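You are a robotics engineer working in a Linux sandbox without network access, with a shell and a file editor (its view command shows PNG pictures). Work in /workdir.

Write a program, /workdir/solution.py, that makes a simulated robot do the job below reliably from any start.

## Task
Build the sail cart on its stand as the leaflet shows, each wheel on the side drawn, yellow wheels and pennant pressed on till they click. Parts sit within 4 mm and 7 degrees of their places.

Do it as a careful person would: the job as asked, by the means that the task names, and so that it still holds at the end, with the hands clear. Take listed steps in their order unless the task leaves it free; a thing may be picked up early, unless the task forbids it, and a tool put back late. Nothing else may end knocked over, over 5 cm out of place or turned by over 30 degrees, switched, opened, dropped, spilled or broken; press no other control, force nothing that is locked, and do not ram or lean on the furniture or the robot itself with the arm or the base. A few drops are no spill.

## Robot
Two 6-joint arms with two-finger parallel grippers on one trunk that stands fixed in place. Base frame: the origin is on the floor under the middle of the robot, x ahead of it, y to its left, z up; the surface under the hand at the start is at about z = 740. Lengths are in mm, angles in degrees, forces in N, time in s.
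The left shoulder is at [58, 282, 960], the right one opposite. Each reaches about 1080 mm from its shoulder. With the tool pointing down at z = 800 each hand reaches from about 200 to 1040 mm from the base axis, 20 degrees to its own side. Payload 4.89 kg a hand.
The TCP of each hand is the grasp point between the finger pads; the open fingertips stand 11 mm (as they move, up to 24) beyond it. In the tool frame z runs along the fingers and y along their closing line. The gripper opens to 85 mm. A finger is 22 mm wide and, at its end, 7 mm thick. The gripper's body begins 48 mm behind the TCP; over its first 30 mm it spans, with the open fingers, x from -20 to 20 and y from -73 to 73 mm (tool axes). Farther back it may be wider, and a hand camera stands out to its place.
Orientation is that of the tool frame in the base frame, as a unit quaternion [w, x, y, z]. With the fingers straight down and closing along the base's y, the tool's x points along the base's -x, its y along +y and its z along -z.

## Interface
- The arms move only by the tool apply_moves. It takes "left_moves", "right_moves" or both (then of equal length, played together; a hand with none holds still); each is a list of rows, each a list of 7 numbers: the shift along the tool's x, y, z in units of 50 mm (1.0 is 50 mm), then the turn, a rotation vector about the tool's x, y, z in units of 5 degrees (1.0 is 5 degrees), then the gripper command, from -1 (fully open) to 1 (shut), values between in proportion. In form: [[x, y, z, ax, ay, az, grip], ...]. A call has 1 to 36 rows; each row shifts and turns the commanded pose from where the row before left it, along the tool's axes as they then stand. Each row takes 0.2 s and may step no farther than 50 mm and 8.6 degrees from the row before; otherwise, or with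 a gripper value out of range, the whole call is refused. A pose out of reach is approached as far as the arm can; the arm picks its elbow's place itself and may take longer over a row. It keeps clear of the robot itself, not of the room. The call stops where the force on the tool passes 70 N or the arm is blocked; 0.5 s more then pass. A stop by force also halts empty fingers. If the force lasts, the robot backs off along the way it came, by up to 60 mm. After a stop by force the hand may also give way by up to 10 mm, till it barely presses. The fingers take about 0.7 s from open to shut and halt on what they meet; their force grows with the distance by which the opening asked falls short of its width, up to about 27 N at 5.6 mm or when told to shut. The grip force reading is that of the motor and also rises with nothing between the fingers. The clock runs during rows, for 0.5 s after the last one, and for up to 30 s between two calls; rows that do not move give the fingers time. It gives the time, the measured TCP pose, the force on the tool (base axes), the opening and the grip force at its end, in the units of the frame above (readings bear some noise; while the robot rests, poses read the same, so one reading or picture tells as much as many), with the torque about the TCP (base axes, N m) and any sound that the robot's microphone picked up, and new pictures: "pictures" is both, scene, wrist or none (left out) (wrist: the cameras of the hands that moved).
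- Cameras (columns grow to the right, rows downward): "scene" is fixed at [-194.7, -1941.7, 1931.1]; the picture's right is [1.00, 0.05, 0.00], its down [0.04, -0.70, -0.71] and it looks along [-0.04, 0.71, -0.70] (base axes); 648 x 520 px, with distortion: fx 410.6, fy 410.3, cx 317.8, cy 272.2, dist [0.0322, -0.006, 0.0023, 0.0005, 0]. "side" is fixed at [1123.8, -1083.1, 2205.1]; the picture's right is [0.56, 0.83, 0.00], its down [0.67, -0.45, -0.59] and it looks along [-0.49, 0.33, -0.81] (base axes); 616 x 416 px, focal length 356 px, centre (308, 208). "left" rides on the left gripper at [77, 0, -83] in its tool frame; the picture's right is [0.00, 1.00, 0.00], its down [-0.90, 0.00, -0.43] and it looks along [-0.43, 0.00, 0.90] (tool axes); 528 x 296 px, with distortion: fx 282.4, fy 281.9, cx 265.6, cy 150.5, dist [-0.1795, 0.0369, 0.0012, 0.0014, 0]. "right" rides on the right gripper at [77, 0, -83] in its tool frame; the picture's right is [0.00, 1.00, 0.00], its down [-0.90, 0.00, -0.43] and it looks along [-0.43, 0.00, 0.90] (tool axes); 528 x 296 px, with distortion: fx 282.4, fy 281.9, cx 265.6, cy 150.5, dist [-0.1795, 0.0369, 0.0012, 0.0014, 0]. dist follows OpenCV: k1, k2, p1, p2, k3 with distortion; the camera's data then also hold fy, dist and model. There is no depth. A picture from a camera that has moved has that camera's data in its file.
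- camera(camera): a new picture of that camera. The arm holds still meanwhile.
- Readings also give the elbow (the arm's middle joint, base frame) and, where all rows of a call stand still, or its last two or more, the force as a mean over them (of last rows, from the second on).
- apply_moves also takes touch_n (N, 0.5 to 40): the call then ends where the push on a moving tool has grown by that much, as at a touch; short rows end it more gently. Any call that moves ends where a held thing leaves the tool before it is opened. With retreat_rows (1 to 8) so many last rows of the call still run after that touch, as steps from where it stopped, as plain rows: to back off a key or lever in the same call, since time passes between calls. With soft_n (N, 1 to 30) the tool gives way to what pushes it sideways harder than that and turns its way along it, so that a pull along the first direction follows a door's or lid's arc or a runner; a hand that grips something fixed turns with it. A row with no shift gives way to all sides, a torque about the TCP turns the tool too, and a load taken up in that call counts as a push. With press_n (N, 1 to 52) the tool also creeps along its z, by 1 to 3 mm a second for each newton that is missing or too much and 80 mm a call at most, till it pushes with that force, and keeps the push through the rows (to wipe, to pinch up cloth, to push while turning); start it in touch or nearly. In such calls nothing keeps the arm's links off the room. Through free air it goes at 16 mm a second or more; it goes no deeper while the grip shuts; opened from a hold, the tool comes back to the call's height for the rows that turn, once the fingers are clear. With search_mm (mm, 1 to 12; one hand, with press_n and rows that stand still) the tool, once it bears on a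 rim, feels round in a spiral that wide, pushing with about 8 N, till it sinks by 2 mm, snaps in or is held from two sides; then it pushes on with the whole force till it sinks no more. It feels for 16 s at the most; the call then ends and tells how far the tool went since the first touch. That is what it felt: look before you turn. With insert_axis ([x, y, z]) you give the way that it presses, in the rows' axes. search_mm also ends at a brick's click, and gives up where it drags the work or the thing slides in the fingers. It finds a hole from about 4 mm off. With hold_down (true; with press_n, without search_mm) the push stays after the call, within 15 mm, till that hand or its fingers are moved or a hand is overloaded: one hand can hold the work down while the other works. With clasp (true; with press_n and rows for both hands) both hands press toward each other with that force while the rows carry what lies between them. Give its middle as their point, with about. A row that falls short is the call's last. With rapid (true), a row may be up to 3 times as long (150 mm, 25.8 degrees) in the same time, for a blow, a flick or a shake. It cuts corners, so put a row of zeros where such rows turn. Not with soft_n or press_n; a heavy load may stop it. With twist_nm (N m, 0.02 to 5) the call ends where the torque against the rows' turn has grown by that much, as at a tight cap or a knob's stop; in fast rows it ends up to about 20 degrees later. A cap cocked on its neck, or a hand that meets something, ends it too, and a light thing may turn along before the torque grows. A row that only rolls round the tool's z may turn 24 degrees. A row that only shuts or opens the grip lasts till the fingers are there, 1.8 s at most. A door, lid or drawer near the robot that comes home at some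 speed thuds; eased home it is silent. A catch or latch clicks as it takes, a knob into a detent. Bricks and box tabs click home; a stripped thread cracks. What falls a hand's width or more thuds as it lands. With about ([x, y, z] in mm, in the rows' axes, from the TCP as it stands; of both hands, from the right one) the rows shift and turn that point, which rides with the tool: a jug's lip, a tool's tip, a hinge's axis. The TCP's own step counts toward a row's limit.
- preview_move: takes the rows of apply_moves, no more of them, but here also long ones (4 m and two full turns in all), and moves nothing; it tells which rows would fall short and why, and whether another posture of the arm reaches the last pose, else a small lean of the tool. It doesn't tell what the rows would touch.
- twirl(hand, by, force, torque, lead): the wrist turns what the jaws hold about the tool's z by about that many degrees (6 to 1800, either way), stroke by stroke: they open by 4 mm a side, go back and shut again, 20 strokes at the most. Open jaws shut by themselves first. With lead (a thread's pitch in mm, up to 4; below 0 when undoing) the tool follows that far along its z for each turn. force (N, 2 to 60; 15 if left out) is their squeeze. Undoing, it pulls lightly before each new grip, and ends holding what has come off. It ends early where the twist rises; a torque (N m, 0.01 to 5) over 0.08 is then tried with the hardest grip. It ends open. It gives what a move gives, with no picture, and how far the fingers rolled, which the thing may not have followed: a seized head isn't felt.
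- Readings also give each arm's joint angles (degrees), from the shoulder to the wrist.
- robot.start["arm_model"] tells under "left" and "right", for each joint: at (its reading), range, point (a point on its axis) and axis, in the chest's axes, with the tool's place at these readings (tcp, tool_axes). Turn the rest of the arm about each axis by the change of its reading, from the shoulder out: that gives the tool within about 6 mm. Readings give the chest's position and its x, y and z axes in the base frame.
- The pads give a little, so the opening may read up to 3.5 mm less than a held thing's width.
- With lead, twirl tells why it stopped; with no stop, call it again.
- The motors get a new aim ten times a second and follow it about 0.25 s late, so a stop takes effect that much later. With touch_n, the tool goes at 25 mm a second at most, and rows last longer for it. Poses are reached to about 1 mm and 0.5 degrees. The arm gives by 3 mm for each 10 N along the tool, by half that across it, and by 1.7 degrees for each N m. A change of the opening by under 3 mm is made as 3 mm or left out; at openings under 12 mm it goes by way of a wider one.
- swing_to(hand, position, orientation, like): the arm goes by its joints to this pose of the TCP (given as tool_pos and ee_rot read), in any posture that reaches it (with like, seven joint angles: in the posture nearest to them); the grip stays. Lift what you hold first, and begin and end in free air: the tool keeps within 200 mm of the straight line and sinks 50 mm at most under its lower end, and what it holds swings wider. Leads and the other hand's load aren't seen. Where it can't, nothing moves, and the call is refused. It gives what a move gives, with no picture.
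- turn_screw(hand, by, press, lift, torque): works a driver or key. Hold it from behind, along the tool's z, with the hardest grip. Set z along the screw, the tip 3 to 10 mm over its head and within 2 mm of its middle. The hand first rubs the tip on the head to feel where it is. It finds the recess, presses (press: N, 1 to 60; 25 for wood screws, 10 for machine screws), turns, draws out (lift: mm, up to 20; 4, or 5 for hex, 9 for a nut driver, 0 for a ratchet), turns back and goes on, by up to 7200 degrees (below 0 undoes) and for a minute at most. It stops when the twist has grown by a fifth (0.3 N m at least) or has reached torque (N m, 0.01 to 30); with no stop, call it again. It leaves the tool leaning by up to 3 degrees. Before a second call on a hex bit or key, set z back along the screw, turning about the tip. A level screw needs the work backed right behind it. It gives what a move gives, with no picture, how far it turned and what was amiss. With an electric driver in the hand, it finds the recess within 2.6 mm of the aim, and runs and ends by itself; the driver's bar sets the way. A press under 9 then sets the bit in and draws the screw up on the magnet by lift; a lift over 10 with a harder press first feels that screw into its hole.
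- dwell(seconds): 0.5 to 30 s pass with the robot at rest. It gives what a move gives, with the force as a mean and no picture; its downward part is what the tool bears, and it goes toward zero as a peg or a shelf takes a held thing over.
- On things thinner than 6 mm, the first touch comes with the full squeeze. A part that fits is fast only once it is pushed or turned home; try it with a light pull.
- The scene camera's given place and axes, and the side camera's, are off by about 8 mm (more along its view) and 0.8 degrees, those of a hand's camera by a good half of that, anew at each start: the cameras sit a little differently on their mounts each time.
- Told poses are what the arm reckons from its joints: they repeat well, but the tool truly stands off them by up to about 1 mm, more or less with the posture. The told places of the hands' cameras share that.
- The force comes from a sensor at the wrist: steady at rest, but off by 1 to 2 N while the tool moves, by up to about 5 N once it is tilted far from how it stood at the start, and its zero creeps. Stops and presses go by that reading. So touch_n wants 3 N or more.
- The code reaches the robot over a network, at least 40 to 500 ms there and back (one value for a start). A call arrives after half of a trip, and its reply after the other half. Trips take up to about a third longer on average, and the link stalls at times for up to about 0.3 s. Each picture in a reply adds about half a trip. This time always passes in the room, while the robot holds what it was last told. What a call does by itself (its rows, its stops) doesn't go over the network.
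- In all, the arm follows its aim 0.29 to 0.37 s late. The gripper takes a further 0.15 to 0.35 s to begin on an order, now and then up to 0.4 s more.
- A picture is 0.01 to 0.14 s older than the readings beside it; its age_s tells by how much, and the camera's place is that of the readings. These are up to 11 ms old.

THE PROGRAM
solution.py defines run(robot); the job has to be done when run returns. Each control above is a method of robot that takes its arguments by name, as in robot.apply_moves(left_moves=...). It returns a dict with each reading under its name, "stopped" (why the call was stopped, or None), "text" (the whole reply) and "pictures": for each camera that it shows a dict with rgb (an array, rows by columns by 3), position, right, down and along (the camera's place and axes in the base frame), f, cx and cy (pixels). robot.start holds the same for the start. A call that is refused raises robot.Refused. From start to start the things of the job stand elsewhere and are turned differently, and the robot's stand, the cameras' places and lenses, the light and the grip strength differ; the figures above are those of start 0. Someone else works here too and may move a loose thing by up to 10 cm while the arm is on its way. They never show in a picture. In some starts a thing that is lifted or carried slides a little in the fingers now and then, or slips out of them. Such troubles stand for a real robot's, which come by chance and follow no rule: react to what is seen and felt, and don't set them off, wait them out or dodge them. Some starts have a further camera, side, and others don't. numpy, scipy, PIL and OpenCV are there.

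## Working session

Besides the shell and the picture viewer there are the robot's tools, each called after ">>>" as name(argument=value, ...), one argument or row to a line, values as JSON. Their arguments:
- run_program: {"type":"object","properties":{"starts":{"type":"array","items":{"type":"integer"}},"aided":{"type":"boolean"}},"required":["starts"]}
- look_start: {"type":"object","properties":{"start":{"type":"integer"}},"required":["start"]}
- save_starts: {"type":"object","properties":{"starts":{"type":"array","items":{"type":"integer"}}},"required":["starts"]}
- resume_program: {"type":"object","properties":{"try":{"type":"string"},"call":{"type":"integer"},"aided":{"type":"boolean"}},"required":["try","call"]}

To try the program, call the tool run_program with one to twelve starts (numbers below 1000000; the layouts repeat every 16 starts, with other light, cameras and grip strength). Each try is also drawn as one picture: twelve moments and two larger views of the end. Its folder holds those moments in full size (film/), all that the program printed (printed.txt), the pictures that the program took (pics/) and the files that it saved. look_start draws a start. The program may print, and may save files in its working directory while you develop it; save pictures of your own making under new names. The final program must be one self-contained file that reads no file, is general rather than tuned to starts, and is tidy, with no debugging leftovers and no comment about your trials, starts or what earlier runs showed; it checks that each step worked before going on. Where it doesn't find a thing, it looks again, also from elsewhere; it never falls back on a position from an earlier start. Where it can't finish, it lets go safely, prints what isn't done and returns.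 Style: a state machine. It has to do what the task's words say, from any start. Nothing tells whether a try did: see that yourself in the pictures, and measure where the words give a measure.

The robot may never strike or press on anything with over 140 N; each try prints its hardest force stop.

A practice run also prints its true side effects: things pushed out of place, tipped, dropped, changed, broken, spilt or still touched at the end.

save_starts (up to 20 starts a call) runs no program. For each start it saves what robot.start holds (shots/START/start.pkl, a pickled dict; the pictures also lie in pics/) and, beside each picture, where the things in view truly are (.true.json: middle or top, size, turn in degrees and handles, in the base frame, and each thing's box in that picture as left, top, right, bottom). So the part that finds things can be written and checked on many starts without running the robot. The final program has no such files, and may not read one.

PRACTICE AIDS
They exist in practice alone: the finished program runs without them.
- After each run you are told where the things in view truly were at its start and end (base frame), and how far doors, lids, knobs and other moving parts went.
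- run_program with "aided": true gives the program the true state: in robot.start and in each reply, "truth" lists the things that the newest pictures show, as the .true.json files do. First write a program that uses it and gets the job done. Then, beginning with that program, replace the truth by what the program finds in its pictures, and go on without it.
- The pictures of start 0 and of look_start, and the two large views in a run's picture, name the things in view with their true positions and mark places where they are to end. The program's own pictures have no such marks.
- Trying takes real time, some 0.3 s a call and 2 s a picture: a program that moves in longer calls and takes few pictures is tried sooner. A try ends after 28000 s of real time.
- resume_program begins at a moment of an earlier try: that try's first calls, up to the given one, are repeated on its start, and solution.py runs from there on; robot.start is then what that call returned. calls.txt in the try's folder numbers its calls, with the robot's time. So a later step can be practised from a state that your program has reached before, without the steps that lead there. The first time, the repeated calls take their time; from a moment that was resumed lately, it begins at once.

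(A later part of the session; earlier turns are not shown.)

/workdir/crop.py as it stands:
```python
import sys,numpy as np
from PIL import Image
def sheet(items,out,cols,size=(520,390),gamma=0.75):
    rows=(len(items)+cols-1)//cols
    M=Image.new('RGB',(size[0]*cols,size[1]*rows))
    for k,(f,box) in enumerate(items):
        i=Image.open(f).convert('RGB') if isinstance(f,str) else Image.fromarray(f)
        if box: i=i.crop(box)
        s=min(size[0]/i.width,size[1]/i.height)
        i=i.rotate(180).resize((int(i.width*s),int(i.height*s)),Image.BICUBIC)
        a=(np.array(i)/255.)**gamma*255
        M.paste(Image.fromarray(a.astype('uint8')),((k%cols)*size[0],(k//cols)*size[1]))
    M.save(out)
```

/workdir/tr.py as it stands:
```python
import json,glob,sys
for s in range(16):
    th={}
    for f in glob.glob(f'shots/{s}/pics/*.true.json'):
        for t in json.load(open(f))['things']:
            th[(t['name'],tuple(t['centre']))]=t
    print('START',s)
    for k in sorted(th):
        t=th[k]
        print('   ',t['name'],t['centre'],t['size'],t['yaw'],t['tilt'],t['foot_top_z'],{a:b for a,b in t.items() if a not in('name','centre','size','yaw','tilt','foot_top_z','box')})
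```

View /workdir/start0/pics/000_scene.png

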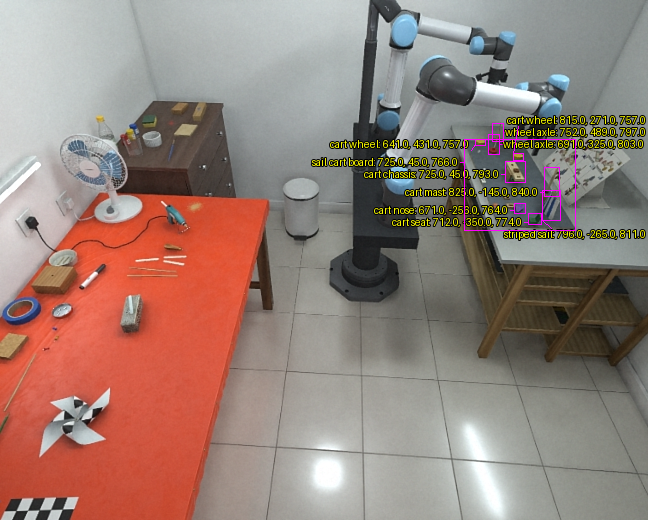

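```bash
cd /workdir; python3 tr.py | head -230; ls shots/0 shots/0/pics; cat shots/0/pics/*left*.true.json | head -60
```

```text
START 0
    axle bead [593.0, 107.0, 757.0] [14.0, 14.0, 12.0] -43.0 0 [751.0, 763.0] {}
    axle bead [607.0, 310.0, 757.0] [14.0, 14.0, 12.0] 48.0 0 [751.0, 763.0] {}
    cart chassis [725.0, 45.0, 793.0] [180.0, 56.0, 37.0] -90.0 0 [774.0, 811.0] {}
    cart mast [825.0, -145.0, 840.0] [16.0, 16.0, 178.0] -90.0 0 [751.0, 929.0] {}
    cart nose [671.0, -256.0, 764.0] [50.0, 38.0, 27.0] -117.0 6 [748.0, 780.0] {}
    cart seat [712.0, -350.0, 774.0] [42.0, 34.0, 47.0] 173.0 0 [751.0, 798.0] {}
    cart wheel [641.0, 431.0, 757.0] [52.0, 52.0, 13.0] -169.0 0 [751.0, 764.0] {}
    cart wheel [815.0, 271.0, 757.0] [52.0, 52.0, 13.0] 93.0 0 [751.0, 764.0] {}
    mast pennant [570.0, -236.0, 756.0] [39.0, 14.0, 20.0] -94.0 91 [745.0, 766.0] {}
    sail cart board [725.0, 45.0, 766.0] [840.0, 340.0, 52.0] -90.0 0 [740.0, 792.0] {}
    striped sail [796.0, -265.0, 811.0] [19.0, 124.0, 120.0] 180.0 0 [751.0, 871.0] {}
    wheel axle [691.0, 325.0, 803.0] [52.0, 52.0, 104.0] 178.0 0 [751.0, 855.0] {}
    wheel axle [752.0, 489.0, 797.0] [52.0, 52.0, 104.0] -69.0 21 [737.0, 858.0] {}
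START 1
    cart chassis [625.0, 95.0, 793.0] [180.0, 56.0, 37.0] -90.0 0 [774.0, 811.0] {}
    cart mast [725.0, -95.0, 840.0] [16.0, 16.0, 178.0] -90.0 0 [751.0, 929.0] {}
    cart nose [552.0, -228.0, 764.0] [50.0, 38.0, 27.0] 12.0 0 [751.0, 778.0] {}
    cart seat [506.0, -68.0, 774.0] [42.0, 34.0, 47.0] 16.0 0 [751.0, 798.0] {}
    cart wheel [490.0, 255.0, 757.0] [52.0, 52.0, 13.0] 63.0 0 [751.0, 764.0] {}
    cart wheel [782.0, 465.0, 757.0] [52.0, 52.0, 13.0] -88.0 0 [751.0, 764.0] {}
    mast pennant [491.0, -166.0, 756.0] [39.0, 14.0, 20.0] 51.0 91 [745.0, 766.0] {}
    sail cart board [625.0, 95.0, 766.0] [840.0, 340.0, 52.0] -90.0 0 [740.0, 792.0] {}
    striped sail [696.0, -215.0, 811.0] [19.0, 124.0, 120.0] 180.0 0 [751.0, 871.0] {}
    wheel axle [568.0, 512.0, 803.0] [52.0, 52.0, 104.0] 111.0 0 [751.0, 855.0] {}
    wheel axle [739.0, 128.0, 803.0] [52.0, 52.0, 104.0] 50.0 0 [751.0, 855.0] {}
START 2
    axle bead [900.0, 284.0, 757.0] [14.0, 14.0, 12.0] -22.0 0 [751.0, 763.0] {}
    axle bead [952.0, 405.0, 746.0] [14.0, 14.0, 12.0] 89.0 90 [737.0, 756.0] {}
    cart chassis [775.0, 45.0, 793.0] [180.0, 56.0, 37.0] -90.0 0 [774.0, 811.0] {}
    cart mast [875.0, -145.0, 840.0] [16.0, 16.0, 178.0] -90.0 0 [751.0, 929.0] {}
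    cart nose [626.0, -251.0, 764.0] [50.0, 38.0, 27.0] -33.0 0 [751.0, 778.0] {}
    cart seat [614.0, -373.0, 774.0] [42.0, 34.0, 47.0] 56.0 0 [751.0, 798.0] {}
    cart wheel [599.0, 118.0, 756.0] [52.0, 52.0, 13.0] 152.0 23 [736.0, 775.0] {}
    cart wheel [654.0, 396.0, 757.0] [52.0, 52.0, 13.0] 168.0 0 [751.0, 764.0] {}
    mast pennant [795.0, -184.0, 756.0] [39.0, 14.0, 20.0] 23.0 91 [745.0, 766.0] {}
    striped sail [846.0, -265.0, 811.0] [19.0, 124.0, 120.0] 180.0 0 [751.0, 871.0] {}
    wheel axle [582.0, 229.0, 797.0] [52.0, 52.0, 104.0] -124.0 23 [735.0, 859.0] {}
    wheel axle [780.0, 286.0, 803.0] [52.0, 52.0, 104.0] 49.0 0 [751.0, 855.0] {}
START 3
    axle bead [655.0, 261.0, 757.0] [14.0, 14.0, 12.0] 84.0 0 [751.0, 763.0] {}
    axle bead [861.0, 326.0, 746.0] [14.0, 14.0, 12.0] 0.0 0 [740.0, 752.0] {}
    cart chassis [675.0, 95.0, 793.0] [180.0, 56.0, 37.0] -90.0 0 [774.0, 811.0] {}
    cart mast [775.0, -95.0, 840.0] [16.0, 16.0, 178.0] -90.0 0 [751.0, 929.0] {}
    cart nose [666.0, -148.0, 764.0] [50.0, 38.0, 27.0] -173.0 0 [751.0, 778.0] {}
    cart seat [767.0, -36.0, 774.0] [42.0, 34.0, 47.0] -31.0 0 [751.0, 798.0] {}
    cart wheel [767.0, 89.0, 757.0] [52.0, 52.0, 13.0] -35.0 0 [751.0, 764.0] {}
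    cart wheel [779.0, 242.0, 757.0] [52.0, 52.0, 13.0] 147.0 0 [751.0, 764.0] {}
    mast pennant [659.0, -270.0, 756.0] [39.0, 14.0, 20.0] 45.0 91 [745.0, 766.0] {}
    sail cart board [675.0, 95.0, 766.0] [840.0, 340.0, 52.0] -90.0 0 [740.0, 792.0] {}
    striped sail [746.0, -215.0, 811.0] [19.0, 124.0, 120.0] 180.0 0 [751.0, 871.0] {}
    wheel axle [481.0, 374.0, 797.0] [52.0, 52.0, 104.0] -32.0 20 [736.0, 858.0] {}
    wheel axle [522.0, -11.0, 803.0] [52.0, 52.0, 104.0] -18.0 0 [751.0, 855.0] {}
START 4
    axle bead [485.0, 292.0, 757.0] [14.0, 14.0, 12.0] 104.0 0 [751.0, 763.0] {}
    axle bead [770.0, 418.0, 757.0] [14.0, 14.0, 12.0] 18.0 0 [751.0, 763.0] {}
    cart chassis [625.0, 95.0, 793.0] [180.0, 56.0, 37.0] -90.0 0 [774.0, 811.0] {}
    cart mast [725.0, -95.0, 840.0] [16.0, 16.0, 178.0] -90.0 0 [751.0, 929.0] {}
    cart nose [632.0, -216.0, 764.0] [50.0, 38.0, 27.0] 92.0 0 [751.0, 778.0] {}
    cart seat [737.0, -35.0, 774.0] [42.0, 34.0, 47.0] -139.0 0 [751.0, 798.0] {}
    cart wheel [661.0, 222.0, 757.0] [52.0, 52.0, 13.0] -86.0 0 [751.0, 764.0] {}
    cart wheel [754.0, 98.0, 757.0] [52.0, 52.0, 13.0] 120.0 0 [751.0, 764.0] {}
    mast pennant [759.0, -242.0, 756.0] [39.0, 14.0, 20.0] 98.0 91 [745.0, 766.0] {}
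    sail cart board [625.0, 95.0, 766.0] [840.0, 340.0, 52.0] -90.0 0 [740.0, 792.0] {}
    striped sail [696.0, -215.0, 811.0] [19.0, 124.0, 120.0] 180.0 0 [751.0, 871.0] {}
    wheel axle [489.0, 78.0, 803.0] [52.0, 52.0, 104.0] 99.0 0 [751.0, 855.0] {}
    wheel axle [765.0, 349.0, 803.0] [52.0, 52.0, 104.0] 53.0 0 [751.0, 855.0] {}
START 5
    axle bead [690.0, 218.0, 757.0] [14.0, 14.0, 12.0] 64.0 0 [751.0, 763.0] {}
    axle bead [888.0, 275.0, 757.0] [14.0, 14.0, 12.0] 99.0 0 [751.0, 763.0] {}
    cart chassis [725.0, 45.0, 793.0] [180.0, 56.0, 37.0] -90.0 0 [774.0, 811.0] {}
    cart mast [825.0, -145.0, 840.0] [16.0, 16.0, 178.0] -90.0 0 [751.0, 929.0] {}
    cart nose [844.0, -265.0, 764.0] [50.0, 38.0, 27.0] 88.0 0 [751.0, 778.0] {}
    cart seat [559.0, 21.0, 774.0] [42.0, 34.0, 47.0] -34.0 0 [751.0, 798.0] {}
    cart wheel [831.0, 29.0, 757.0] [52.0, 52.0, 13.0] -173.0 0 [751.0, 764.0] {}
    cart wheel [863.0, 407.0, 757.0] [52.0, 52.0, 13.0] 73.0 0 [751.0, 764.0] {}
    mast pennant [606.0, -310.0, 756.0] [39.0, 14.0, 20.0] -34.0 91 [745.0, 766.0] {}
    sail cart board [725.0, 45.0, 766.0] [840.0, 340.0, 52.0] -90.0 0 [740.0, 792.0] {}
    striped sail [796.0, -265.0, 811.0] [19.0, 124.0, 120.0] 180.0 0 [751.0, 871.0] {}
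    wheel axle [532.0, 322.0, 797.0] [52.0, 52.0, 104.0] -117.0 23 [736.0, 859.0] {}
    wheel axle [772.0, 237.0, 803.0] [52.0, 52.0, 104.0] 123.0 0 [751.0, 855.0] {}
START 6
    axle bead [691.0, 425.0, 757.0] [14.0, 14.0, 12.0] 148.0 0 [751.0, 763.0] {}
    axle bead [804.0, 429.0, 757.0] [14.0, 14.0, 12.0] 141.0 0 [751.0, 763.0] {}
    cart chassis [725.0, 95.0, 793.0] [180.0, 56.0, 37.0] -90.0 0 [774.0, 811.0] {}
    cart mast [825.0, -95.0, 840.0] [16.0, 16.0, 178.0] -90.0 0 [751.0, 929.0] {}
    cart nose [597.0, -229.0, 764.0] [50.0, 38.0, 27.0] -53.0 0 [751.0, 778.0] {}
    cart seat [747.0, -104.0, 774.0] [42.0, 34.0, 47.0] 151.0 0 [751.0, 798.0] {}
    cart wheel [563.0, 159.0, 757.0] [52.0, 52.0, 13.0] -166.0 0 [751.0, 764.0] {}
    cart wheel [882.0, 410.0, 757.0] [52.0, 52.0, 13.0] -45.0 0 [751.0, 764.0] {}
    mast pennant [852.0, -162.0, 756.0] [39.0, 14.0, 20.0] -9.0 91 [745.0, 766.0] {}
    sail cart board [725.0, 95.0, 766.0] [840.0, 340.0, 52.0] -90.0 0 [740.0, 792.0] {}
    striped sail [796.0, -215.0, 811.0] [19.0, 124.0, 120.0] 180.0 0 [751.0, 871.0] {}
    wheel axle [596.0, 480.0, 803.0] [52.0, 52.0, 104.0] -91.0 0 [751.0, 855.0] {}
    wheel axle [723.0, 256.0, 803.0] [52.0, 52.0, 104.0] -156.0 0 [751.0, 855.0] {}
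START 7
    axle bead [595.0, 250.0, 757.0] [14.0, 14.0, 12.0] -79.0 0 [751.0, 763.0] {}
    axle bead [734.0, 444.0, 746.0] [14.0, 14.0, 12.0] -149.0 90 [737.0, 756.0] {}
    cart chassis [675.0, -5.0, 793.0] [180.0, 56.0, 37.0] -90.0 0 [774.0, 811.0] {}
    cart mast [775.0, -195.0, 840.0] [16.0, 16.0, 178.0] -90.0 0 [751.0, 929.0] {}
    cart nose [563.0, -263.0, 765.0] [50.0, 38.0, 27.0] -29.0 2 [750.0, 780.0] {}
    cart seat [512.0, -351.0, 774.0] [42.0, 34.0, 47.0] -17.0 0 [751.0, 798.0] {}
    cart wheel [531.0, 334.0, 757.0] [52.0, 52.0, 13.0] 14.0 0 [751.0, 764.0] {}
    cart wheel [607.0, 372.0, 757.0] [52.0, 52.0, 13.0] -105.0 0 [751.0, 764.0] {}
    mast pennant [672.0, -277.0, 756.0] [39.0, 14.0, 20.0] 41.0 91 [745.0, 766.0] {}
    sail cart board [675.0, -5.0, 766.0] [840.0, 340.0, 52.0] -90.0 0 [740.0, 792.0] {}
    striped sail [746.0, -315.0, 811.0] [19.0, 124.0, 120.0] 180.0 0 [751.0, 871.0] {}
    wheel axle [548.0, 8.0, 803.0] [52.0, 52.0, 104.0] 38.0 0 [751.0, 855.0] {}
    wheel axle [763.0, 116.0, 803.0] [52.0, 52.0, 104.0] 35.0 0 [751.0, 855.0] {}
START 8
    axle bead [612.0, 270.0, 757.0] [14.0, 14.0, 12.0] 128.0 0 [751.0, 763.0] {}
    axle bead [694.0, 108.0, 757.0] [14.0, 14.0, 12.0] -64.0 0 [751.0, 763.0] {}
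    cart chassis [675.0, -5.0, 793.0] [180.0, 56.0, 37.0] -90.0 0 [774.0, 811.0] {}
    cart mast [775.0, -195.0, 840.0] [16.0, 16.0, 178.0] -90.0 0 [751.0, 929.0] {}
    cart nose [812.0, -289.0, 764.0] [50.0, 38.0, 27.0] 64.0 0 [751.0, 778.0] {}
    cart seat [793.0, -63.0, 774.0] [42.0, 34.0, 47.0] -91.0 0 [751.0, 798.0] {}
    cart wheel [751.0, 11.0, 757.0] [52.0, 52.0, 13.0] 25.0 0 [751.0, 764.0] {}
    cart wheel [754.0, 411.0, 757.0] [52.0, 52.0, 13.0] -35.0 0 [751.0, 764.0] {}
    mast pennant [786.0, -375.0, 756.0] [39.0, 14.0, 20.0] -28.0 91 [745.0, 766.0] {}
    sail cart board [675.0, -5.0, 766.0] [840.0, 340.0, 52.0] -90.0 0 [740.0, 792.0] {}
    striped sail [746.0, -315.0, 811.0] [19.0, 124.0, 120.0] 180.0 0 [751.0, 871.0] {}
    wheel axle [531.0, 265.0, 803.0] [52.0, 52.0, 104.0] -46.0 0 [751.0, 855.0] {}
    wheel axle [642.0, 328.0, 803.0] [52.0, 52.0, 104.0] -19.0 0 [751.0, 855.0] {}
START 9
    axle bead [836.0, 231.0, 757.0] [14.0, 14.0, 12.0] -179.0 0 [751.0, 763.0] {}
    axle bead [869.0, 167.0, 757.0] [14.0, 14.0, 12.0] -94.0 0 [751.0, 763.0] {}
    cart chassis [725.0, 95.0, 793.0] [180.0, 56.0, 37.0] -90.0 0 [774.0, 811.0] {}
    cart mast [825.0, -95.0, 840.0] [16.0, 16.0, 178.0] -90.0 0 [751.0, 929.0] {}
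    cart nose [671.0, -201.0, 765.0] [50.0, 38.0, 27.0] -152.0 3 [751.0, 779.0] {}
    cart seat [829.0, 105.0, 774.0] [42.0, 34.0, 47.0] 93.0 0 [751.0, 798.0] {}
    cart wheel [653.0, 480.0, 757.0] [52.0, 52.0, 13.0] 45.0 0 [751.0, 764.0] {}
    cart wheel [755.0, 291.0, 757.0] [52.0, 52.0, 13.0] 157.0 0 [751.0, 764.0] {}
    mast pennant [867.0, -244.0, 756.0] [39.0, 14.0, 20.0] 91.0 91 [745.0, 766.0] {}
    sail cart board [725.0, 95.0, 766.0] [840.0, 340.0, 52.0] -90.0 0 [740.0, 792.0] {}
    striped sail [796.0, -215.0, 811.0] [19.0, 124.0, 120.0] 180.0 0 [751.0, 871.0] {}
    wheel axle [531.0, 134.0, 797.0] [52.0, 52.0, 104.0] -87.0 21 [739.0, 856.0] {}
    wheel axle [614.0, -9.0, 803.0] [52.0, 52.0, 104.0] 37.0 0 [751.0, 855.0] {}
START 10
    axle bead [766.0, 399.0, 757.0] [14.0, 14.0, 12.0] -59.0 0 [751.0, 763.0] {}
    axle bead [839.0, 383.0, 757.0] [14.0, 14.0, 12.0] -168.0 0 [751.0, 763.0] {}
    cart chassis [775.0, 145.0, 793.0] [180.0, 56.0, 37.0] -90.0 0 [774.0, 811.0] {}
    cart mast [875.0, -45.0, 840.0] [16.0, 16.0, 178.0] -90.0 0 [751.0, 929.0] {}
    cart nose [650.0, -157.0, 764.0] [50.0, 38.0, 27.0] -99.0 0 [751.0, 778.0] {}
    cart seat [655.0, -19.0, 774.0] [42.0, 34.0, 47.0] -100.0 0 [751.0, 798.0] {}
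    cart wheel [822.0, 312.0, 757.0] [52.0, 52.0, 13.0] 157.0 0 [751.0, 764.0] {}
    cart wheel [845.0, 170.0, 757.0] [52.0, 52.0, 13.0] -109.0 0 [751.0, 764.0] {}
    mast pennant [660.0, -211.0, 756.0] [39.0, 14.0, 20.0] 18.0 91 [745.0, 766.0] {}
    striped sail [846.0, -165.0, 811.0] [19.0, 124.0, 120.0] 180.0 0 [751.0, 871.0] {}
    wheel axle [764.0, 517.0, 803.0] [52.0, 52.0, 104.0] 76.0 0 [751.0, 855.0] {}
    wheel axle [879.0, 477.0, 803.0] [52.0, 52.0, 104.0] 70.0 0 [751.0, 855.0] {}
START 11
    axle bead [591.0, 207.0, 757.0] [14.0, 14.0, 12.0] 171.0 0 [751.0, 763.0] {}
    axle bead [699.0, 249.0, 757.0] [14.0, 14.0, 12.0] 3.0 0 [751.0, 763.0] {}
    cart chassis [725.0, -5.0, 793.0] [180.0, 56.0, 37.0] -90.0 0 [774.0, 811.0] {}
    cart mast [825.0, -195.0, 840.0] [16.0, 16.0, 178.0] -90.0 0 [751.0, 929.0] {}
    cart nose [567.0, -375.0, 764.0] [50.0, 38.0, 27.0] -143.0 0 [751.0, 778.0] {}
    cart seat [592.0, -37.0, 774.0] [42.0, 34.0, 47.0] 29.0 0 [751.0, 798.0] {}
    cart wheel [842.0, -122.0, 757.0] [52.0, 52.0, 13.0] 166.0 0 [751.0, 764.0] {}
    cart wheel [884.0, 328.0, 757.0] [52.0, 52.0, 13.0] 132.0 0 [751.0, 764.0] {}
    mast pennant [700.0, -340.0, 756.0] [39.0, 14.0, 20.0] -136.0 91 [745.0, 766.0] {}
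    sail cart board [725.0, -5.0, 766.0] [840.0, 340.0, 52.0] -90.0 0 [740.0, 792.0] {}
    striped sail [796.0, -315.0, 811.0] [19.0, 124.0, 120.0] 180.0 0 [751.0, 871.0] {}
    wheel axle [592.0, 61.0, 803.0] [52.0, 52.0, 104.0] 115.0 0 [751.0, 855.0] {}
    wheel axle [685.0, 330.0, 803.0] [52.0, 52.0, 104.0] 16.0 0 [751.0, 855.0] {}
START 12
    axle bead [731.0, 444.0, 757.0] [14.0, 14.0, 12.0] -26.0 0 [751.0, 763.0] {}
    axle bead [742.0, 405.0, 757.0] [14.0, 14.0, 12.0] 36.0 0 [751.0, 763.0] {}
    cart chassis [675.0, 45.0, 793.0] [180.0, 56.0, 37.0] -90.0 0 [774.0, 811.0] {}
    cart mast [775.0, -145.0, 840.0] [16.0, 16.0, 178.0] -90.0 0 [751.0, 929.0] {}
    cart nose [542.0, -319.0, 764.0] [50.0, 38.0, 27.0] 177.0 0 [751.0, 778.0] {}
    cart seat [571.0, -109.0, 775.0] [42.0, 34.0, 47.0] -73.0 2 [750.0, 799.0] {}
    cart wheel [540.0, 321.0, 757.0] [52.0, 52.0, 13.0] -150.0 0 [751.0, 764.0] {}
    cart wheel [816.0, 196.0, 757.0] [52.0, 52.0, 13.0] 178.0 0 [751.0, 764.0] {}
    mast pennant [813.0, -222.0, 756.0] [39.0, 14.0, 20.0] -119.0 91 [745.0, 766.0] {}
    sail cart board [675.0, 45.0, 766.0] [840.0, 340.0, 52.0] -90.0 0 [740.0, 792.0] {}
    striped sail [746.0, -265.0, 811.0] [19.0, 124.0, 120.0] -180.0 0 [751.0, 871.0] {}
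    wheel axle [545.0, 167.0, 803.0] [52.0, 52.0, 104.0] -60.0 0 [751.0, 855.0] {}
    wheel axle [697.0, 192.0, 803.0] [52.0, 52.0, 104.0] -174.0 0 [751.0, 855.0] {}
START 13
    axle bead [668.0, 405.0, 757.0] [14.0, 14.0, 12.0] 61.0 0 [751.0, 763.0] {}
    axle bead [738.0, 145.0, 757.0] [14.0, 14.0, 12.0] -116.0 0 [751.0, 763.0] {}
    cart chassis [725.0, 45.0, 793.0] [180.0, 56.0, 37.0] -90.0 0 [774.0, 811.0] {}
    cart mast [825.0, -145.0, 840.0] [16.0, 16.0, 178.0] -90.0 0 [751.0, 929.0] {}
    cart nose [637.0, -287.0, 764.0] [50.0, 38.0, 27.0] 55.0 0 [751.0, 778.0] {}
    cart seat [729.0, -137.0, 774.0] [42.0, 34.0, 47.0] 130.0 0 [751.0, 798.0] {}
    cart wheel [592.0, 101.0, 757.0] [52.0, 52.0, 13.0] 98.0 0 [751.0, 764.0] {}
    cart wheel [689.0, 321.0, 757.0] [52.0, 52.0, 13.0] 8.0 0 [751.0, 764.0] {}
    mast pennant [560.0, -171.0, 755.0] [39.0, 14.0, 20.0] -112.0 91 [744.0, 767.0] {}
    sail cart board [725.0, 45.0, 766.0] [840.0, 340.0, 52.0] -90.0 0 [740.0, 792.0] {}
    striped sail [796.0, -265.0, 811.0] [19.0, 124.0, 120.0] 180.0 0 [751.0, 871.0] {}
    wheel axle [762.0, 242.0, 803.0] [52.0, 52.0, 104.0] -8.0 0 [751.0, 855.0] {}
    wheel axle [824.0, 128.0, 803.0] [52.0, 52.0, 104.0] -28.0 0 [751.0, 855.0] {}
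    windmill kit board [795.0, -245.0, 640.0] [140.0, 300.0, 11.0] -90.0 0 [635.0, 646.0] {}
START 14
    axle bead [545.0, 344.0, 746.0] [14.0, 14.0, 12.0] -128.0 0 [740.0, 752.0] {}
    axle bead [758.0, 536.0, 746.0] [14.0, 14.0, 12.0] 1.0 90 [737.0, 756.0] {}
    cart chassis [725.0, 95.0, 793.0] [180.0, 56.0, 37.0] -90.0 0 [774.0, 811.0] {}
    cart mast [825.0, -95.0, 840.0] [16.0, 16.0, 178.0] -90.0 0 [751.0, 929.0] {}
    cart nose [578.0, -171.0, 764.0] [50.0, 38.0, 27.0] -101.0 0 [751.0, 778.0] {}
    cart seat [694.0, -96.0, 774.0] [42.0, 34.0, 47.0] -111.0 0 [751.0, 798.0] {}
    cart wheel [698.0, 502.0, 757.0] [52.0, 52.0, 13.0] 44.0 0 [751.0, 764.0] {}
    cart wheel [844.0, 209.0, 757.0] [52.0, 52.0, 13.0] -144.0 0 [751.0, 764.0] {}
    sail cart board [725.0, 95.0, 766.0] [840.0, 340.0, 52.0] -90.0 0 [740.0, 792.0] {}
    striped sail [796.0, -215.0, 811.0] [19.0, 124.0, 120.0] 180.0 0 [751.0, 871.0] {}
    wheel axle [560.0, 49.0, 803.0] [52.0, 52.0, 104.0] -15.0 0 [751.0, 855.0] {}
    wheel axle [593.0, 265.0, 803.0] [52.0, 52.0, 104.0] -162.0 0 [751.0, 855.0] {}
START 15
    axle bead [422.0, 379.0, 757.0] [14.0, 14.0, 12.0] -30.0 0 [751.0, 763.0] {}
    axle bead [560.0, 200.0, 757.0] [14.0, 14.0, 12.0] 150.0 0 [751.0, 763.0] {}
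    cart chassis [575.0, 45.0, 793.0] [180.0, 56.0, 37.0] -90.0 0 [774.0, 811.0] {}
    cart mast [675.0, -145.0, 840.0] [16.0, 16.0, 178.0] -90.0 0 [751.0, 929.0] {}
    cart nose [585.0, -297.0, 764.0] [50.0, 38.0, 27.0] -70.0 0 [751.0, 778.0] {}
    cart seat [379.0, -301.0, 765.0] [42.0, 34.0, 47.0] 152.0 45 [734.0, 797.0] {}
    cart wheel [512.0, 435.0, 757.0] [52.0, 52.0, 13.0] -39.0 0 [751.0, 764.0] {}
    cart wheel [646.0, 420.0, 757.0] [52.0, 52.0, 13.0] 151.0 0 [751.0, 764.0] {}
    mast pennant [735.0, -198.0, 755.0] [39.0, 14.0, 20.0] -11.0 92 [743.0, 767.0] {}
    sail cart board [575.0, 45.0, 766.0] [840.0, 340.0, 52.0] -90.0 0 [740.0, 792.0] {}
    sail cart leaflet [886.0, 76.0, 873.0] [420.0, 193.0, 265.0] -93.0 0 [740.0, 1005.0] {}
    striped sail [646.0, -265.0, 811.0] [19.0, 124.0, 120.0] 180.0 0 [751.0, 871.0] {}
    wheel axle [652.0, -26.0, 803.0] [52.0, 52.0, 104.0] -22.0 0 [751.0, 855.0] {}
    wheel axle [707.0, 152.0, 803.0] [52.0, 52.0, 104.0] 110.0 0 [751.0, 855.0] {}
shots/0:
pics
start.pkl

shots/0/pics:
000_left.json
000_left.png
000_left.true.json
000_right.json
000_right.png
000_right.true.json
000_scene.json
000_scene.png
000_scene.true.json
000_side.json
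000_side.png
000_side.true.json
{"time_s": 0.0, "things": [{"name": "wheel axle", "centre": [691.0, 325.0, 803.0], "size": [52.0, 52.0, 104.0], "yaw": 178.0, "tilt": 0, "foot_top_z": [751.0, 855.0], "box": [278, 142, 312, 194]}, {"name": "axle bead", "centre": [607.0, 310.0, 757.0], "size": [14.0, 14.0, 12.0], "yaw": 48.0, "tilt": 0, "foot_top_z": [751.0, 763.0], "box": [282, 101, 293, 112]}, {"name": "wheel axle", "centre": [752.0, 489.0, 797.0], "size": [52.0, 52.0, 104.0], "yaw": -69.0, "tilt": 21, "foot_top_z": [737.0, 858.0], "box": [363, 173, 421, 222]}, {"name": "axle bead", "centre": [593.0, 107.0, 757.0], "size": [14.0, 14.0, 12.0], "yaw": -43.0, "tilt": 0, "foot_top_z": [751.0, 763.0], "box": [145, 93, 156, 105]}, {"name": "cart mast", "centre": [825.0, -145.0, 840.0], "size": [16.0, 16.0, 178.0], "yaw": -90.0, "tilt": 0, "foot_top_z": [751.0, 929.0], "box": [-10, 214, 61, 292]}, {"name": "striped sail", "centre": [796.0, -265.0, 811.0], "size": [19.0, 124.0, 120.0], "yaw": 180.0, "tilt": 0, "foot_top_z": [751.0, 871.0], "box": [-11, 196, 33, 239]}, {"name": "cart seat", "centre": [712.0, -350.0, 774.0], "size": [42.0, 34.0, 47.0], "yaw": 173.0, "tilt": 0, "foot_top_z": [751.0, 798.0]}, {"name": "cart nose", "centre": [671.0, -256.0, 764.0], "size": [50.0, 38.0, 27.0], "yaw": -117.0, "tilt": 6, "foot_top_z": [748.0, 780.0], "box": [-12, 142, -6, 165]}, {"name": "cart wheel", "centre": [815.0, 271.0, 757.0], "size": [52.0, 52.0, 13.0], "yaw": 93.0, "tilt": 0, "foot_top_z": [751.0, 764.0], "box": [246, 206, 276, 233]}, {"name": "cart wheel", "centre": [641.0, 431.0, 757.0], "size": [52.0, 52.0, 13.0], "yaw": -169.0, "tilt": 0, "foot_top_z": [751.0, 764.0], "box": [347, 112, 382, 147]}, {"name": "mast pennant", "centre": [570.0, -236.0, 756.0], "size": [39.0, 14.0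, 20.0], "yaw": -94.0, "tilt": 91, "foot_top_z": [745.0, 766.0]}, {"name": "cart chassis", "centre": [725.0, 45.0, 793.0], "size": [180.0, 56.0, 37.0], "yaw": -90.0, "tilt": 0, "foot_top_z": [774.0, 811.0], "box": [66, 165, 176, 201]}, {"name": "sail cart board", "centre": [725.0, 45.0, 766.0], "size": [840.0, 340.0, 52.0], "yaw": -90.0, "tilt": 0, "foot_top_z": [740.0, 792.0], "box": [-10, 72, 392, 246]}]}
```

```bash
cd /workdir; python3 -c "
from crop import sheet
sheet([(f'shots/{s}/pics/000_{h}.png',None) for s in (0,2,9,14) for h in ('left','right')],'v/a.png',2,(792,444),0.8)"
```

```text
(no output)
```

View /workdir/v/a.png

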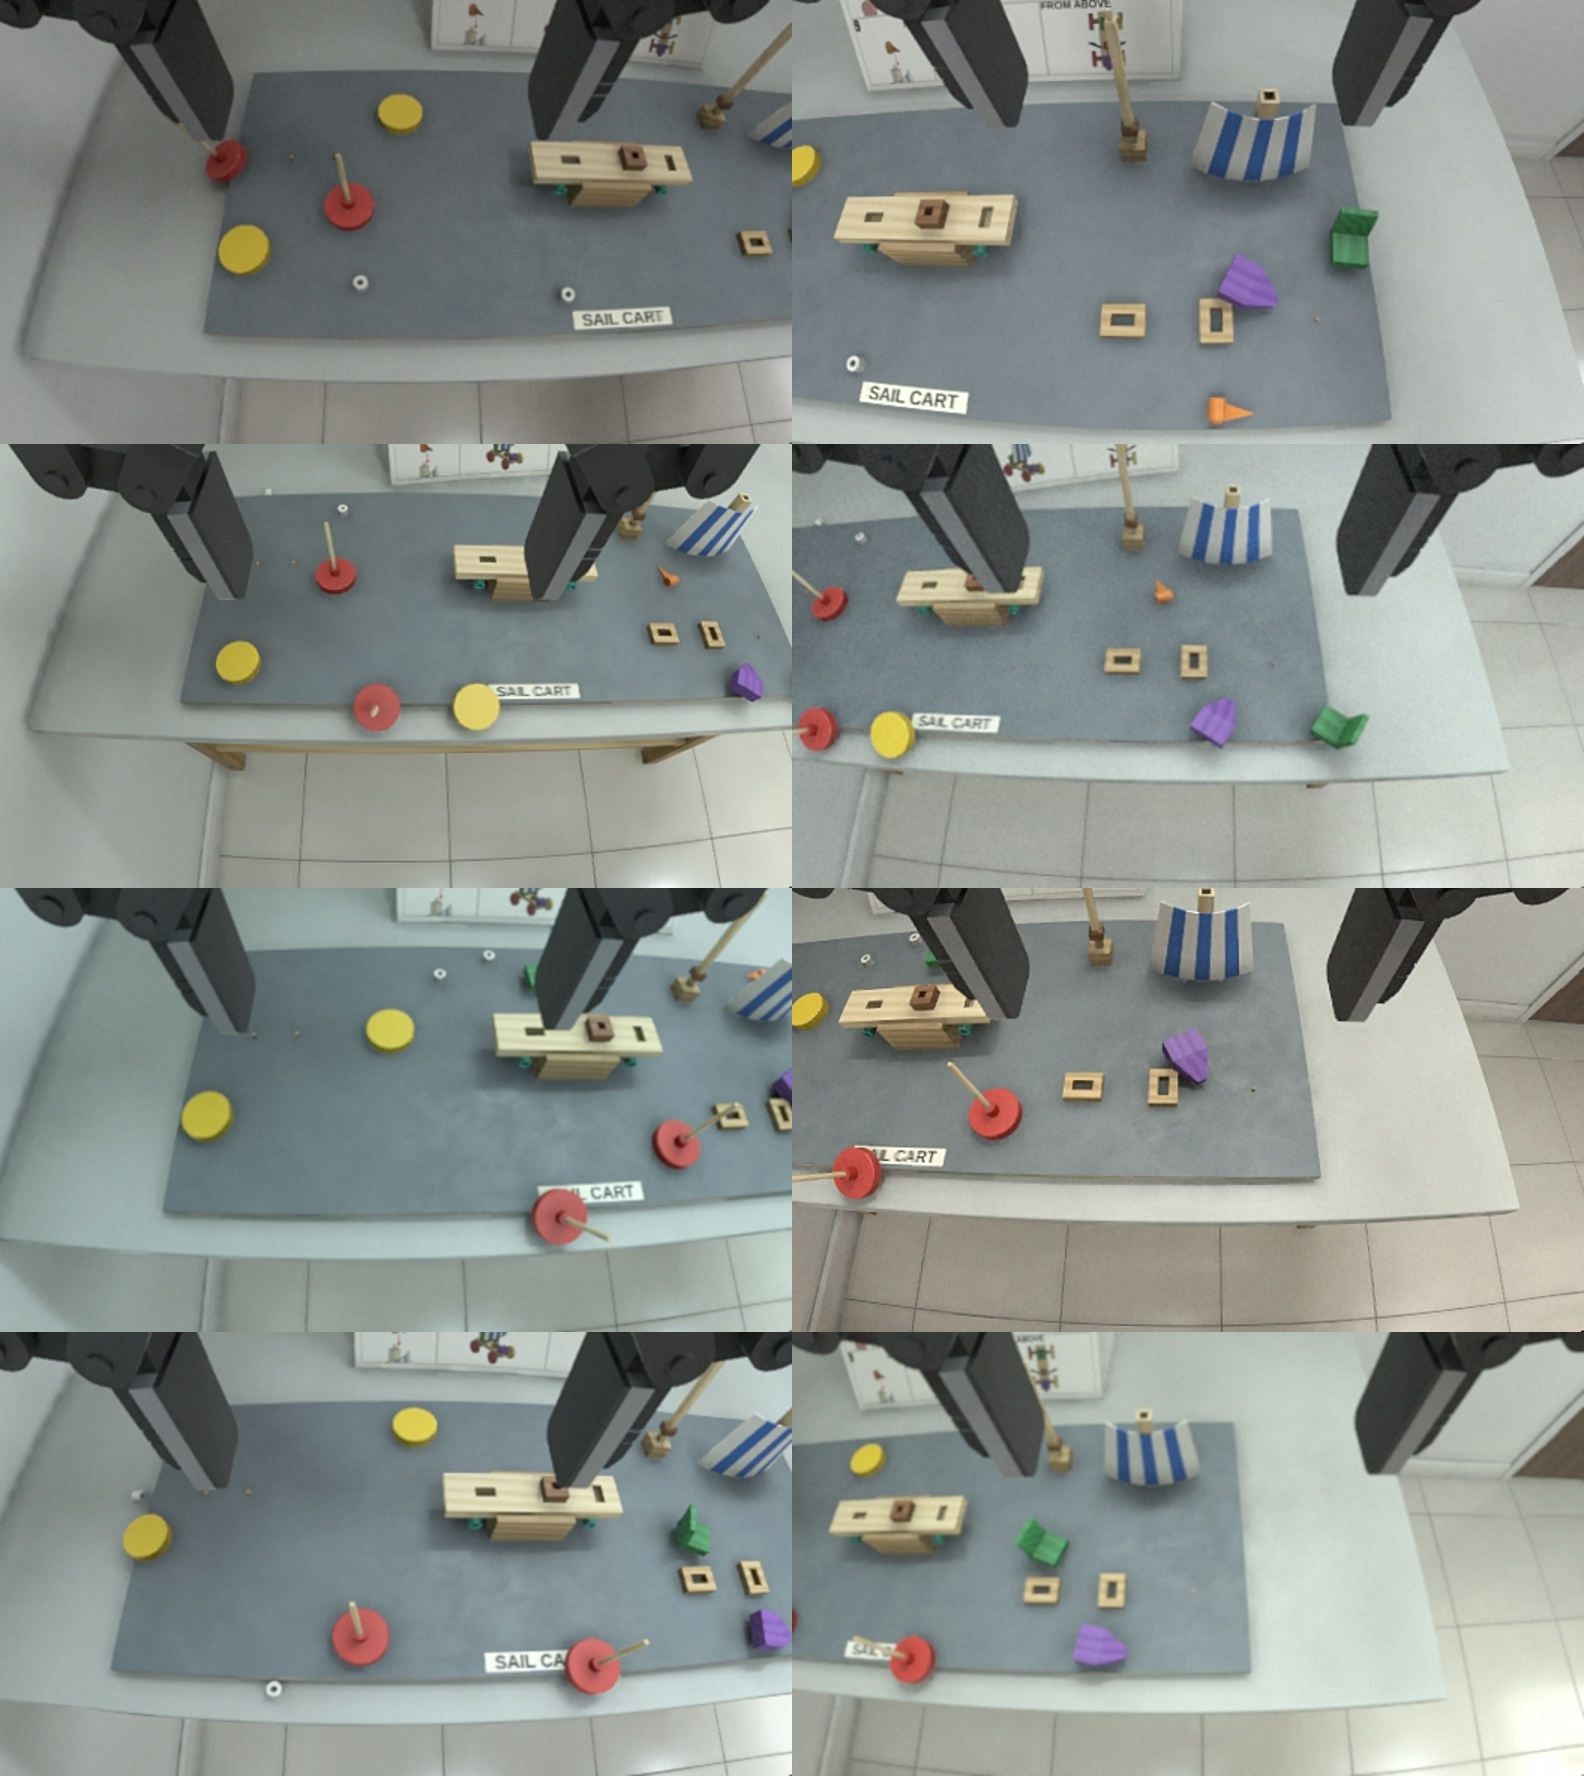

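View /workdir/runs/004_start0/film.png

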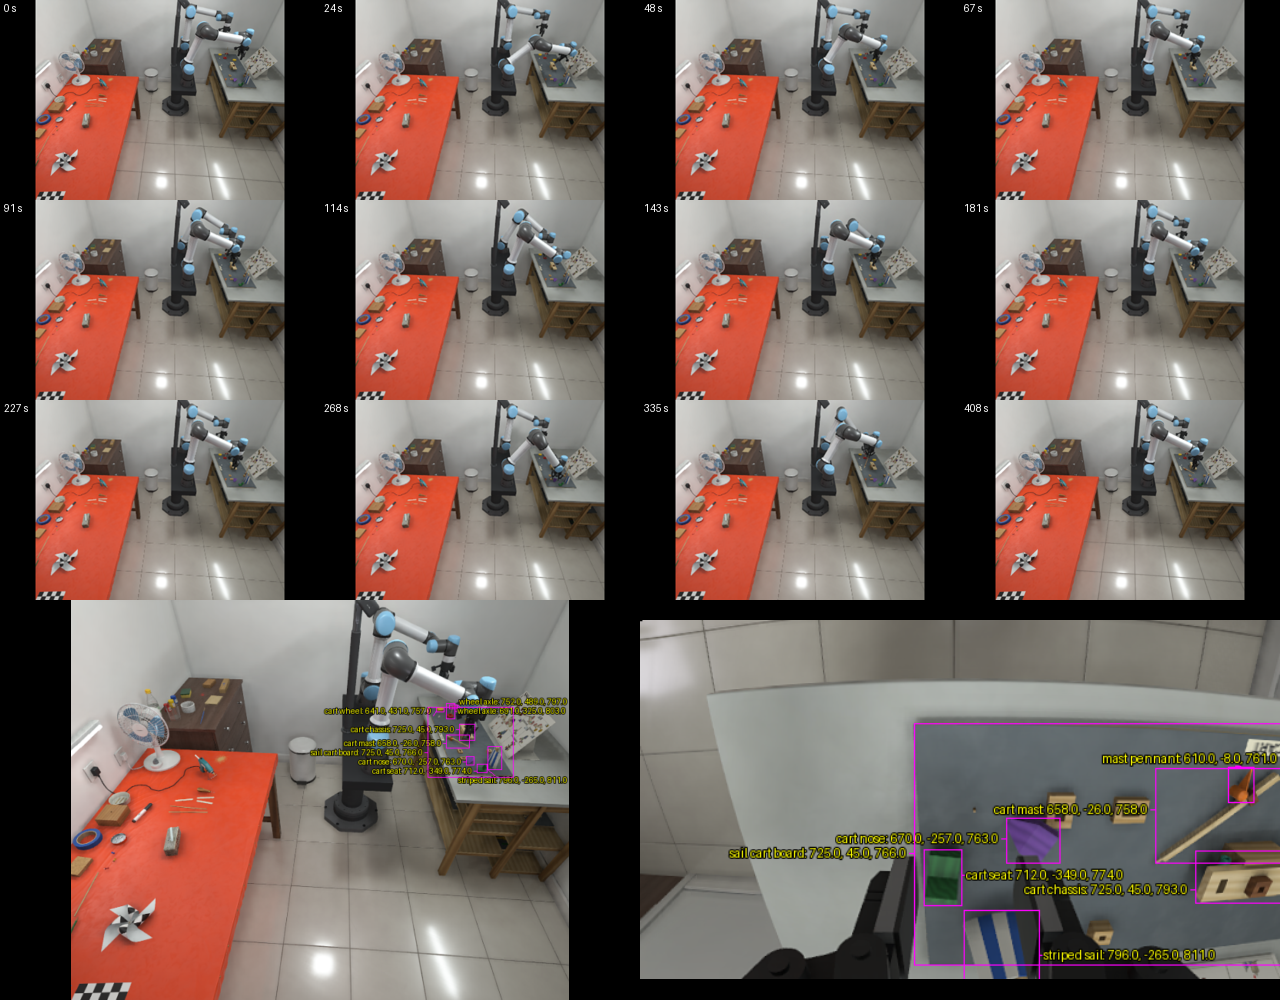

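```bash
cd /workdir; python3 - <<'E'
import pickle,numpy as np
for s in range(16):
    d=pickle.load(open(f'shots/{s}/start.pkl','rb'))
    for h in ('left','right'):
        p=d['pictures'][h]
        print(s,h,p['rgb'].shape,p['f'],p.get('fy'),p['cx'],p['cy'],p.get('dist'),p.get('model'),d[h+'_tool_pos'],d[h+'_ee_rot']) if s<16 and h=='left' else None
print([k for k in d]); print([k for k in p]); print(d['chest position'])
E
cat runs/004_start0/log.txt | head -30; ls -la --time-style=full-iso runs/004_start0 | sort -k7 | sed -n '2,4p;$p'
```

```text
0 left (296, 528, 3) 282.4 281.9 265.6 150.5 [-0.1795  0.0369  0.0012  0.0014  0.    ] radial [564.5, 279.4, 1074.3] [0.0, 0.0, 1.0, 0.0]
1 left (296, 528, 3) 282.4 281.9 265.6 150.5 [-0.1795  0.0369  0.0012  0.0014  0.    ] radial [684.0, 376.0, 1081.6] [0.0, 0.001, 1.0, 0.0]
2 left (296, 528, 3) 282.4 281.9 265.6 150.5 [-0.1795  0.0369  0.0012  0.0014  0.    ] radial [518.5, 212.8, 1112.3] [0.0, 0.0, 1.0, 0.0]
3 left (296, 528, 3) 282.4 281.9 265.6 150.5 [-0.1795  0.0369  0.0012  0.0014  0.    ] radial [513.8, 224.8, 1058.7] [0.0, 0.001, 1.0, 0.001]
4 left (296, 528, 3) 282.4 281.9 265.6 150.5 [-0.1795  0.0369  0.0012  0.0014  0.    ] radial [683.8, 337.4, 1048.0] [0.0, 0.0, 1.0, 0.0]
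5 left (296, 528, 3) 282.4 281.9 265.6 150.5 [-0.1795  0.0369  0.0012  0.0014  0.    ] radial [628.5, 249.7, 1040.3] [0.0, 0.0, 1.0, 0.0]
6 left (296, 528, 3) 282.4 281.9 265.6 150.5 [-0.1795  0.0369  0.0012  0.0014  0.    ] radial [671.2, 412.9, 1049.4] [0.0, 0.0, 1.0, 0.0]
7 left (296, 528, 3) 282.4 281.9 265.6 150.5 [-0.1795  0.0369  0.0012  0.0014  0.    ] radial [668.9, 288.8, 1035.5] [0.0, 0.0, 1.0, 0.0]
8 left (296, 528, 3) 282.4 281.9 265.6 150.5 [-0.1795  0.0369  0.0012  0.0014  0.    ] radial [595.7, 301.9, 1089.5] [0.0, 0.0, 1.0, 0.0]
9 left (296, 528, 3) 282.4 281.9 265.6 150.5 [-0.1795  0.0369  0.0012  0.0014  0.    ] radial [557.9, 288.2, 1055.7] [0.0, 0.001, 1.0, 0.0]
10 left (296, 528, 3) 282.4 281.9 265.6 150.5 [-0.1795  0.0369  0.0012  0.0014  0.    ] radial [639.8, 466.4, 1121.2] [0.0, 0.0, 1.0, 0.0]
11 left (296, 528, 3) 282.4 281.9 265.6 150.5 [-0.1795  0.0369  0.0012  0.0014  0.    ] radial [530.1, 183.1, 1042.6] [0.0, 0.0, 1.0, 0.0]
12 left (296, 528, 3) 282.4 281.9 265.6 150.5 [-0.1795  0.0369  0.0012  0.0014  0.    ] radial [622.9, 275.9, 1083.6] [0.001, -0.001, 1.0, 0.0]
13 left (296, 528, 3) 282.4 281.9 265.6 150.5 [-0.1795  0.0369  0.0012  0.0014  0.    ] radial [582.6, 300.5, 1062.5] [0.0, 0.0, 1.0, -0.001]
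14 left (296, 528, 3) 282.4 281.9 265.6 150.5 [-0.1795  0.0369  0.0012  0.0014  0.    ] radial [567.5, 236.0, 1064.2] [0.0, 0.0, 1.0, 0.0]
15 left (296, 528, 3) 282.4 281.9 265.6 150.5 [-0.1795  0.0369  0.0012  0.0014  0.    ] radial [533.6, 172.4, 1092.1] [0.0, 0.0, 1.0, 0.0]
['stopped', 'text', 't', 'left_tool_pos', 'left_ee_rot', 'left_wrist_force', 'left_moment', 'left_opening', 'left_grasp_force', 'left_joint angles', 'left_elbow', 'right_tool_pos', 'right_ee_rot', 'right_wrist_force', 'right_moment', 'right_opening', 'right_grasp_force', 'right_joint angles', 'right_elbow', 'chest position', 'chest axes', 'pictures', 'arm_model']
['position', 'right', 'down', 'along', 'f', 'cx', 'cy', 'fy', 'dist', 'model', 'age_s', 'rgb']
[0.1, -0.0, 960.1]
 left t 1.4 at [ 559.6  400.5 1070.4] err [-0.4  0.5  0.4] [-0.23 -0.11  0.  ] F [-0.3, -0.5, 0.0] op 85.3 
 right t 3.6 at [720.2  45.  960.1] err [-0.   0.   0.1] [-0.23  0.11  0.  ] F [0.1, -0.2, 0.4] op 85.3 
 right t 4.8 at [720.6  45.2 878.4] err [ 0.4   0.2  -0.09] [-0.  0.  0.] F [-0.3, 0.0, 0.3] op 85.3 
 right t 7.4 at [720.2  45.1 959.6] err [-0.3  0.1 -0.4] [0. 0. 0.] F [0.0, 0.0, -0.5] op 85.3 
 right t 9.4 at [664.1  44.8 960.7] err [-0.34 -0.2   0.7 ] [ 0.19 -0.35 -0.18] F [0.1, -1.6, 1.0] op 85.3 
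 right t 10.8 at [664.5  44.9 854.6] err [ 0.06 -0.1  -0.1 ] [-0.04  0.12  0.11] F [-0.8, -0.9, 1.0] op 85.3 
 right t 13.6 at [664.7  45.  959.8] err [ 0.3  0.2 -0.2] [-0.    0.11  0.  ] F [-0.6, -1.4, 0.5] op 85.3 
 right t 16.8 at [715.6  -8.8 959.4] err [ 0.1   0.06 -0.6 ] [ 0.09 -0.04  0.13] F [-0.3, -1.3, -0.9] op 85.3 
 right t 18.2 at [715.2  -8.5 860. ] err [-0.3   0.36  0.26] [ 0.12 -0.02  0.04] F [0.1, -1.5, 0.2] op 85.3 
 right t 20.9 at [715.7  -8.9 960. ] err [ 0.5 -0.4  0. ] [0. 0. 0.] F [-0.2, -1.3, -0.3] op 85.3 
 right t 23.1 at [746.5  18.4 960.3] err [-0.85  0.04  0.3 ] [ 0.21 -0.03  0.12] F [0.5, 0.1, -0.3] op 85.3 
 right t 24.3 at [747.8  18.3 871.2] err [ 0.45 -0.06 -0.31] [0.26 0.07 0.13] F [0.3, -0.3, 0.1] op 85.3 
 right t 26.9 at [747.8  18.5 960. ] err [-0.3  0.1  0. ] [-0.44 -0.05 -0.17] F [-0.2, 0.1, -0.6] op 85.3 
 right t 32.7 at [714.8  63.2 960.5] err [-0.15  0.8   0.5 ] [ 0.03 -0.08  0.03] F [-0.1, -0.4, 0.1] op 85.3 
 right t 33.8 at [715.5  61.9 876.2] err [ 0.55 -0.5  -0.11] [ 0.02 -0.07  0.19] F [0.1, 0.1, 0.9] op 85.3 
 right t 37.7 at [648.7 -99.9 949.7] err [-1.3  0.1 -0.3] [ 0.23  0.23 -0.23] F [0.1, 0.1, 0.1] op 85.3 
dwell [648.9, -99.4, 949.5] [-0.003, 0.002, 1.0, 0.0] [ 571.9  -99.2 1032.2]
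dwell [648.9, -99.4, 949.5] [-0.003, 0.002, 1.0, 0.0] [ 571.9  -99.2 1032.2]
dwell [648.9, -99.4, 949.5] [-0.003, 0.002, 1.0, 0.0] [ 571.9  -99.2 1032.2]
dwell [648.9, -99.4, 949.5] [-0.003, 0.002, 1.0, 0.0] [ 571.9  -99.2 1032.2]
step 0.3 [648.9, -99.4, 949.5] [648.9, -99.4, 949.5] [ 571.9  -99.2 1032.2]
step 0.3 [648.9, -99.4, 949.5] [648.9, -99.4, 949.5] [ 571.9  -99.2 1032.2]
step 0.3 [647.8, -99.6, 949.6] [647.8, -99.6, 949.6] [ 570.8  -99.3 1032.2]
step -0.3 [648.9, -99.6, 949.4] [648.9, -99.6, 949.4] [ 571.8  -99.2 1032.4]
step -0.3 [648.9, -99.6, 949.4] [648.9, -99.6, 949.4] [ 571.8  -99.2 1032.4]
step -0.3 [648.9, -99.6, 949.4] [648.9, -99.6, 949.4] [ 571.8  -99.2 1032.4]
step 0 [648.9, -99.6, 949.4] [648.9, -99.6, 949.4] [ 571.8  -99.2 1032.4]
step 0 [648.9, -99.6, 949.4] [648.9, -99.6, 949.4] [ 571.8  -99.2 1032.4]
step 0 [648.9, -99.6, 949.4] [648.9, -99.6, 949.4] [ 571.8  -99.2 1032.4]
t: 64.7
-rw-r--r-- 1 agent agent    5464 1970-01-01 00:00:00.000000000 +0000 calls.txt
-rw-r--r-- 1 agent agent 1200182 1970-01-01 00:00:00.000000000 +0000 film.png
-rw-r--r-- 1 agent agent   11671 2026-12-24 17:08:07.659861485 +0000 solution.py
drwxr-xr-x 6 agent agent    4096 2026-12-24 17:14:25.176133694 +0000 ..
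```

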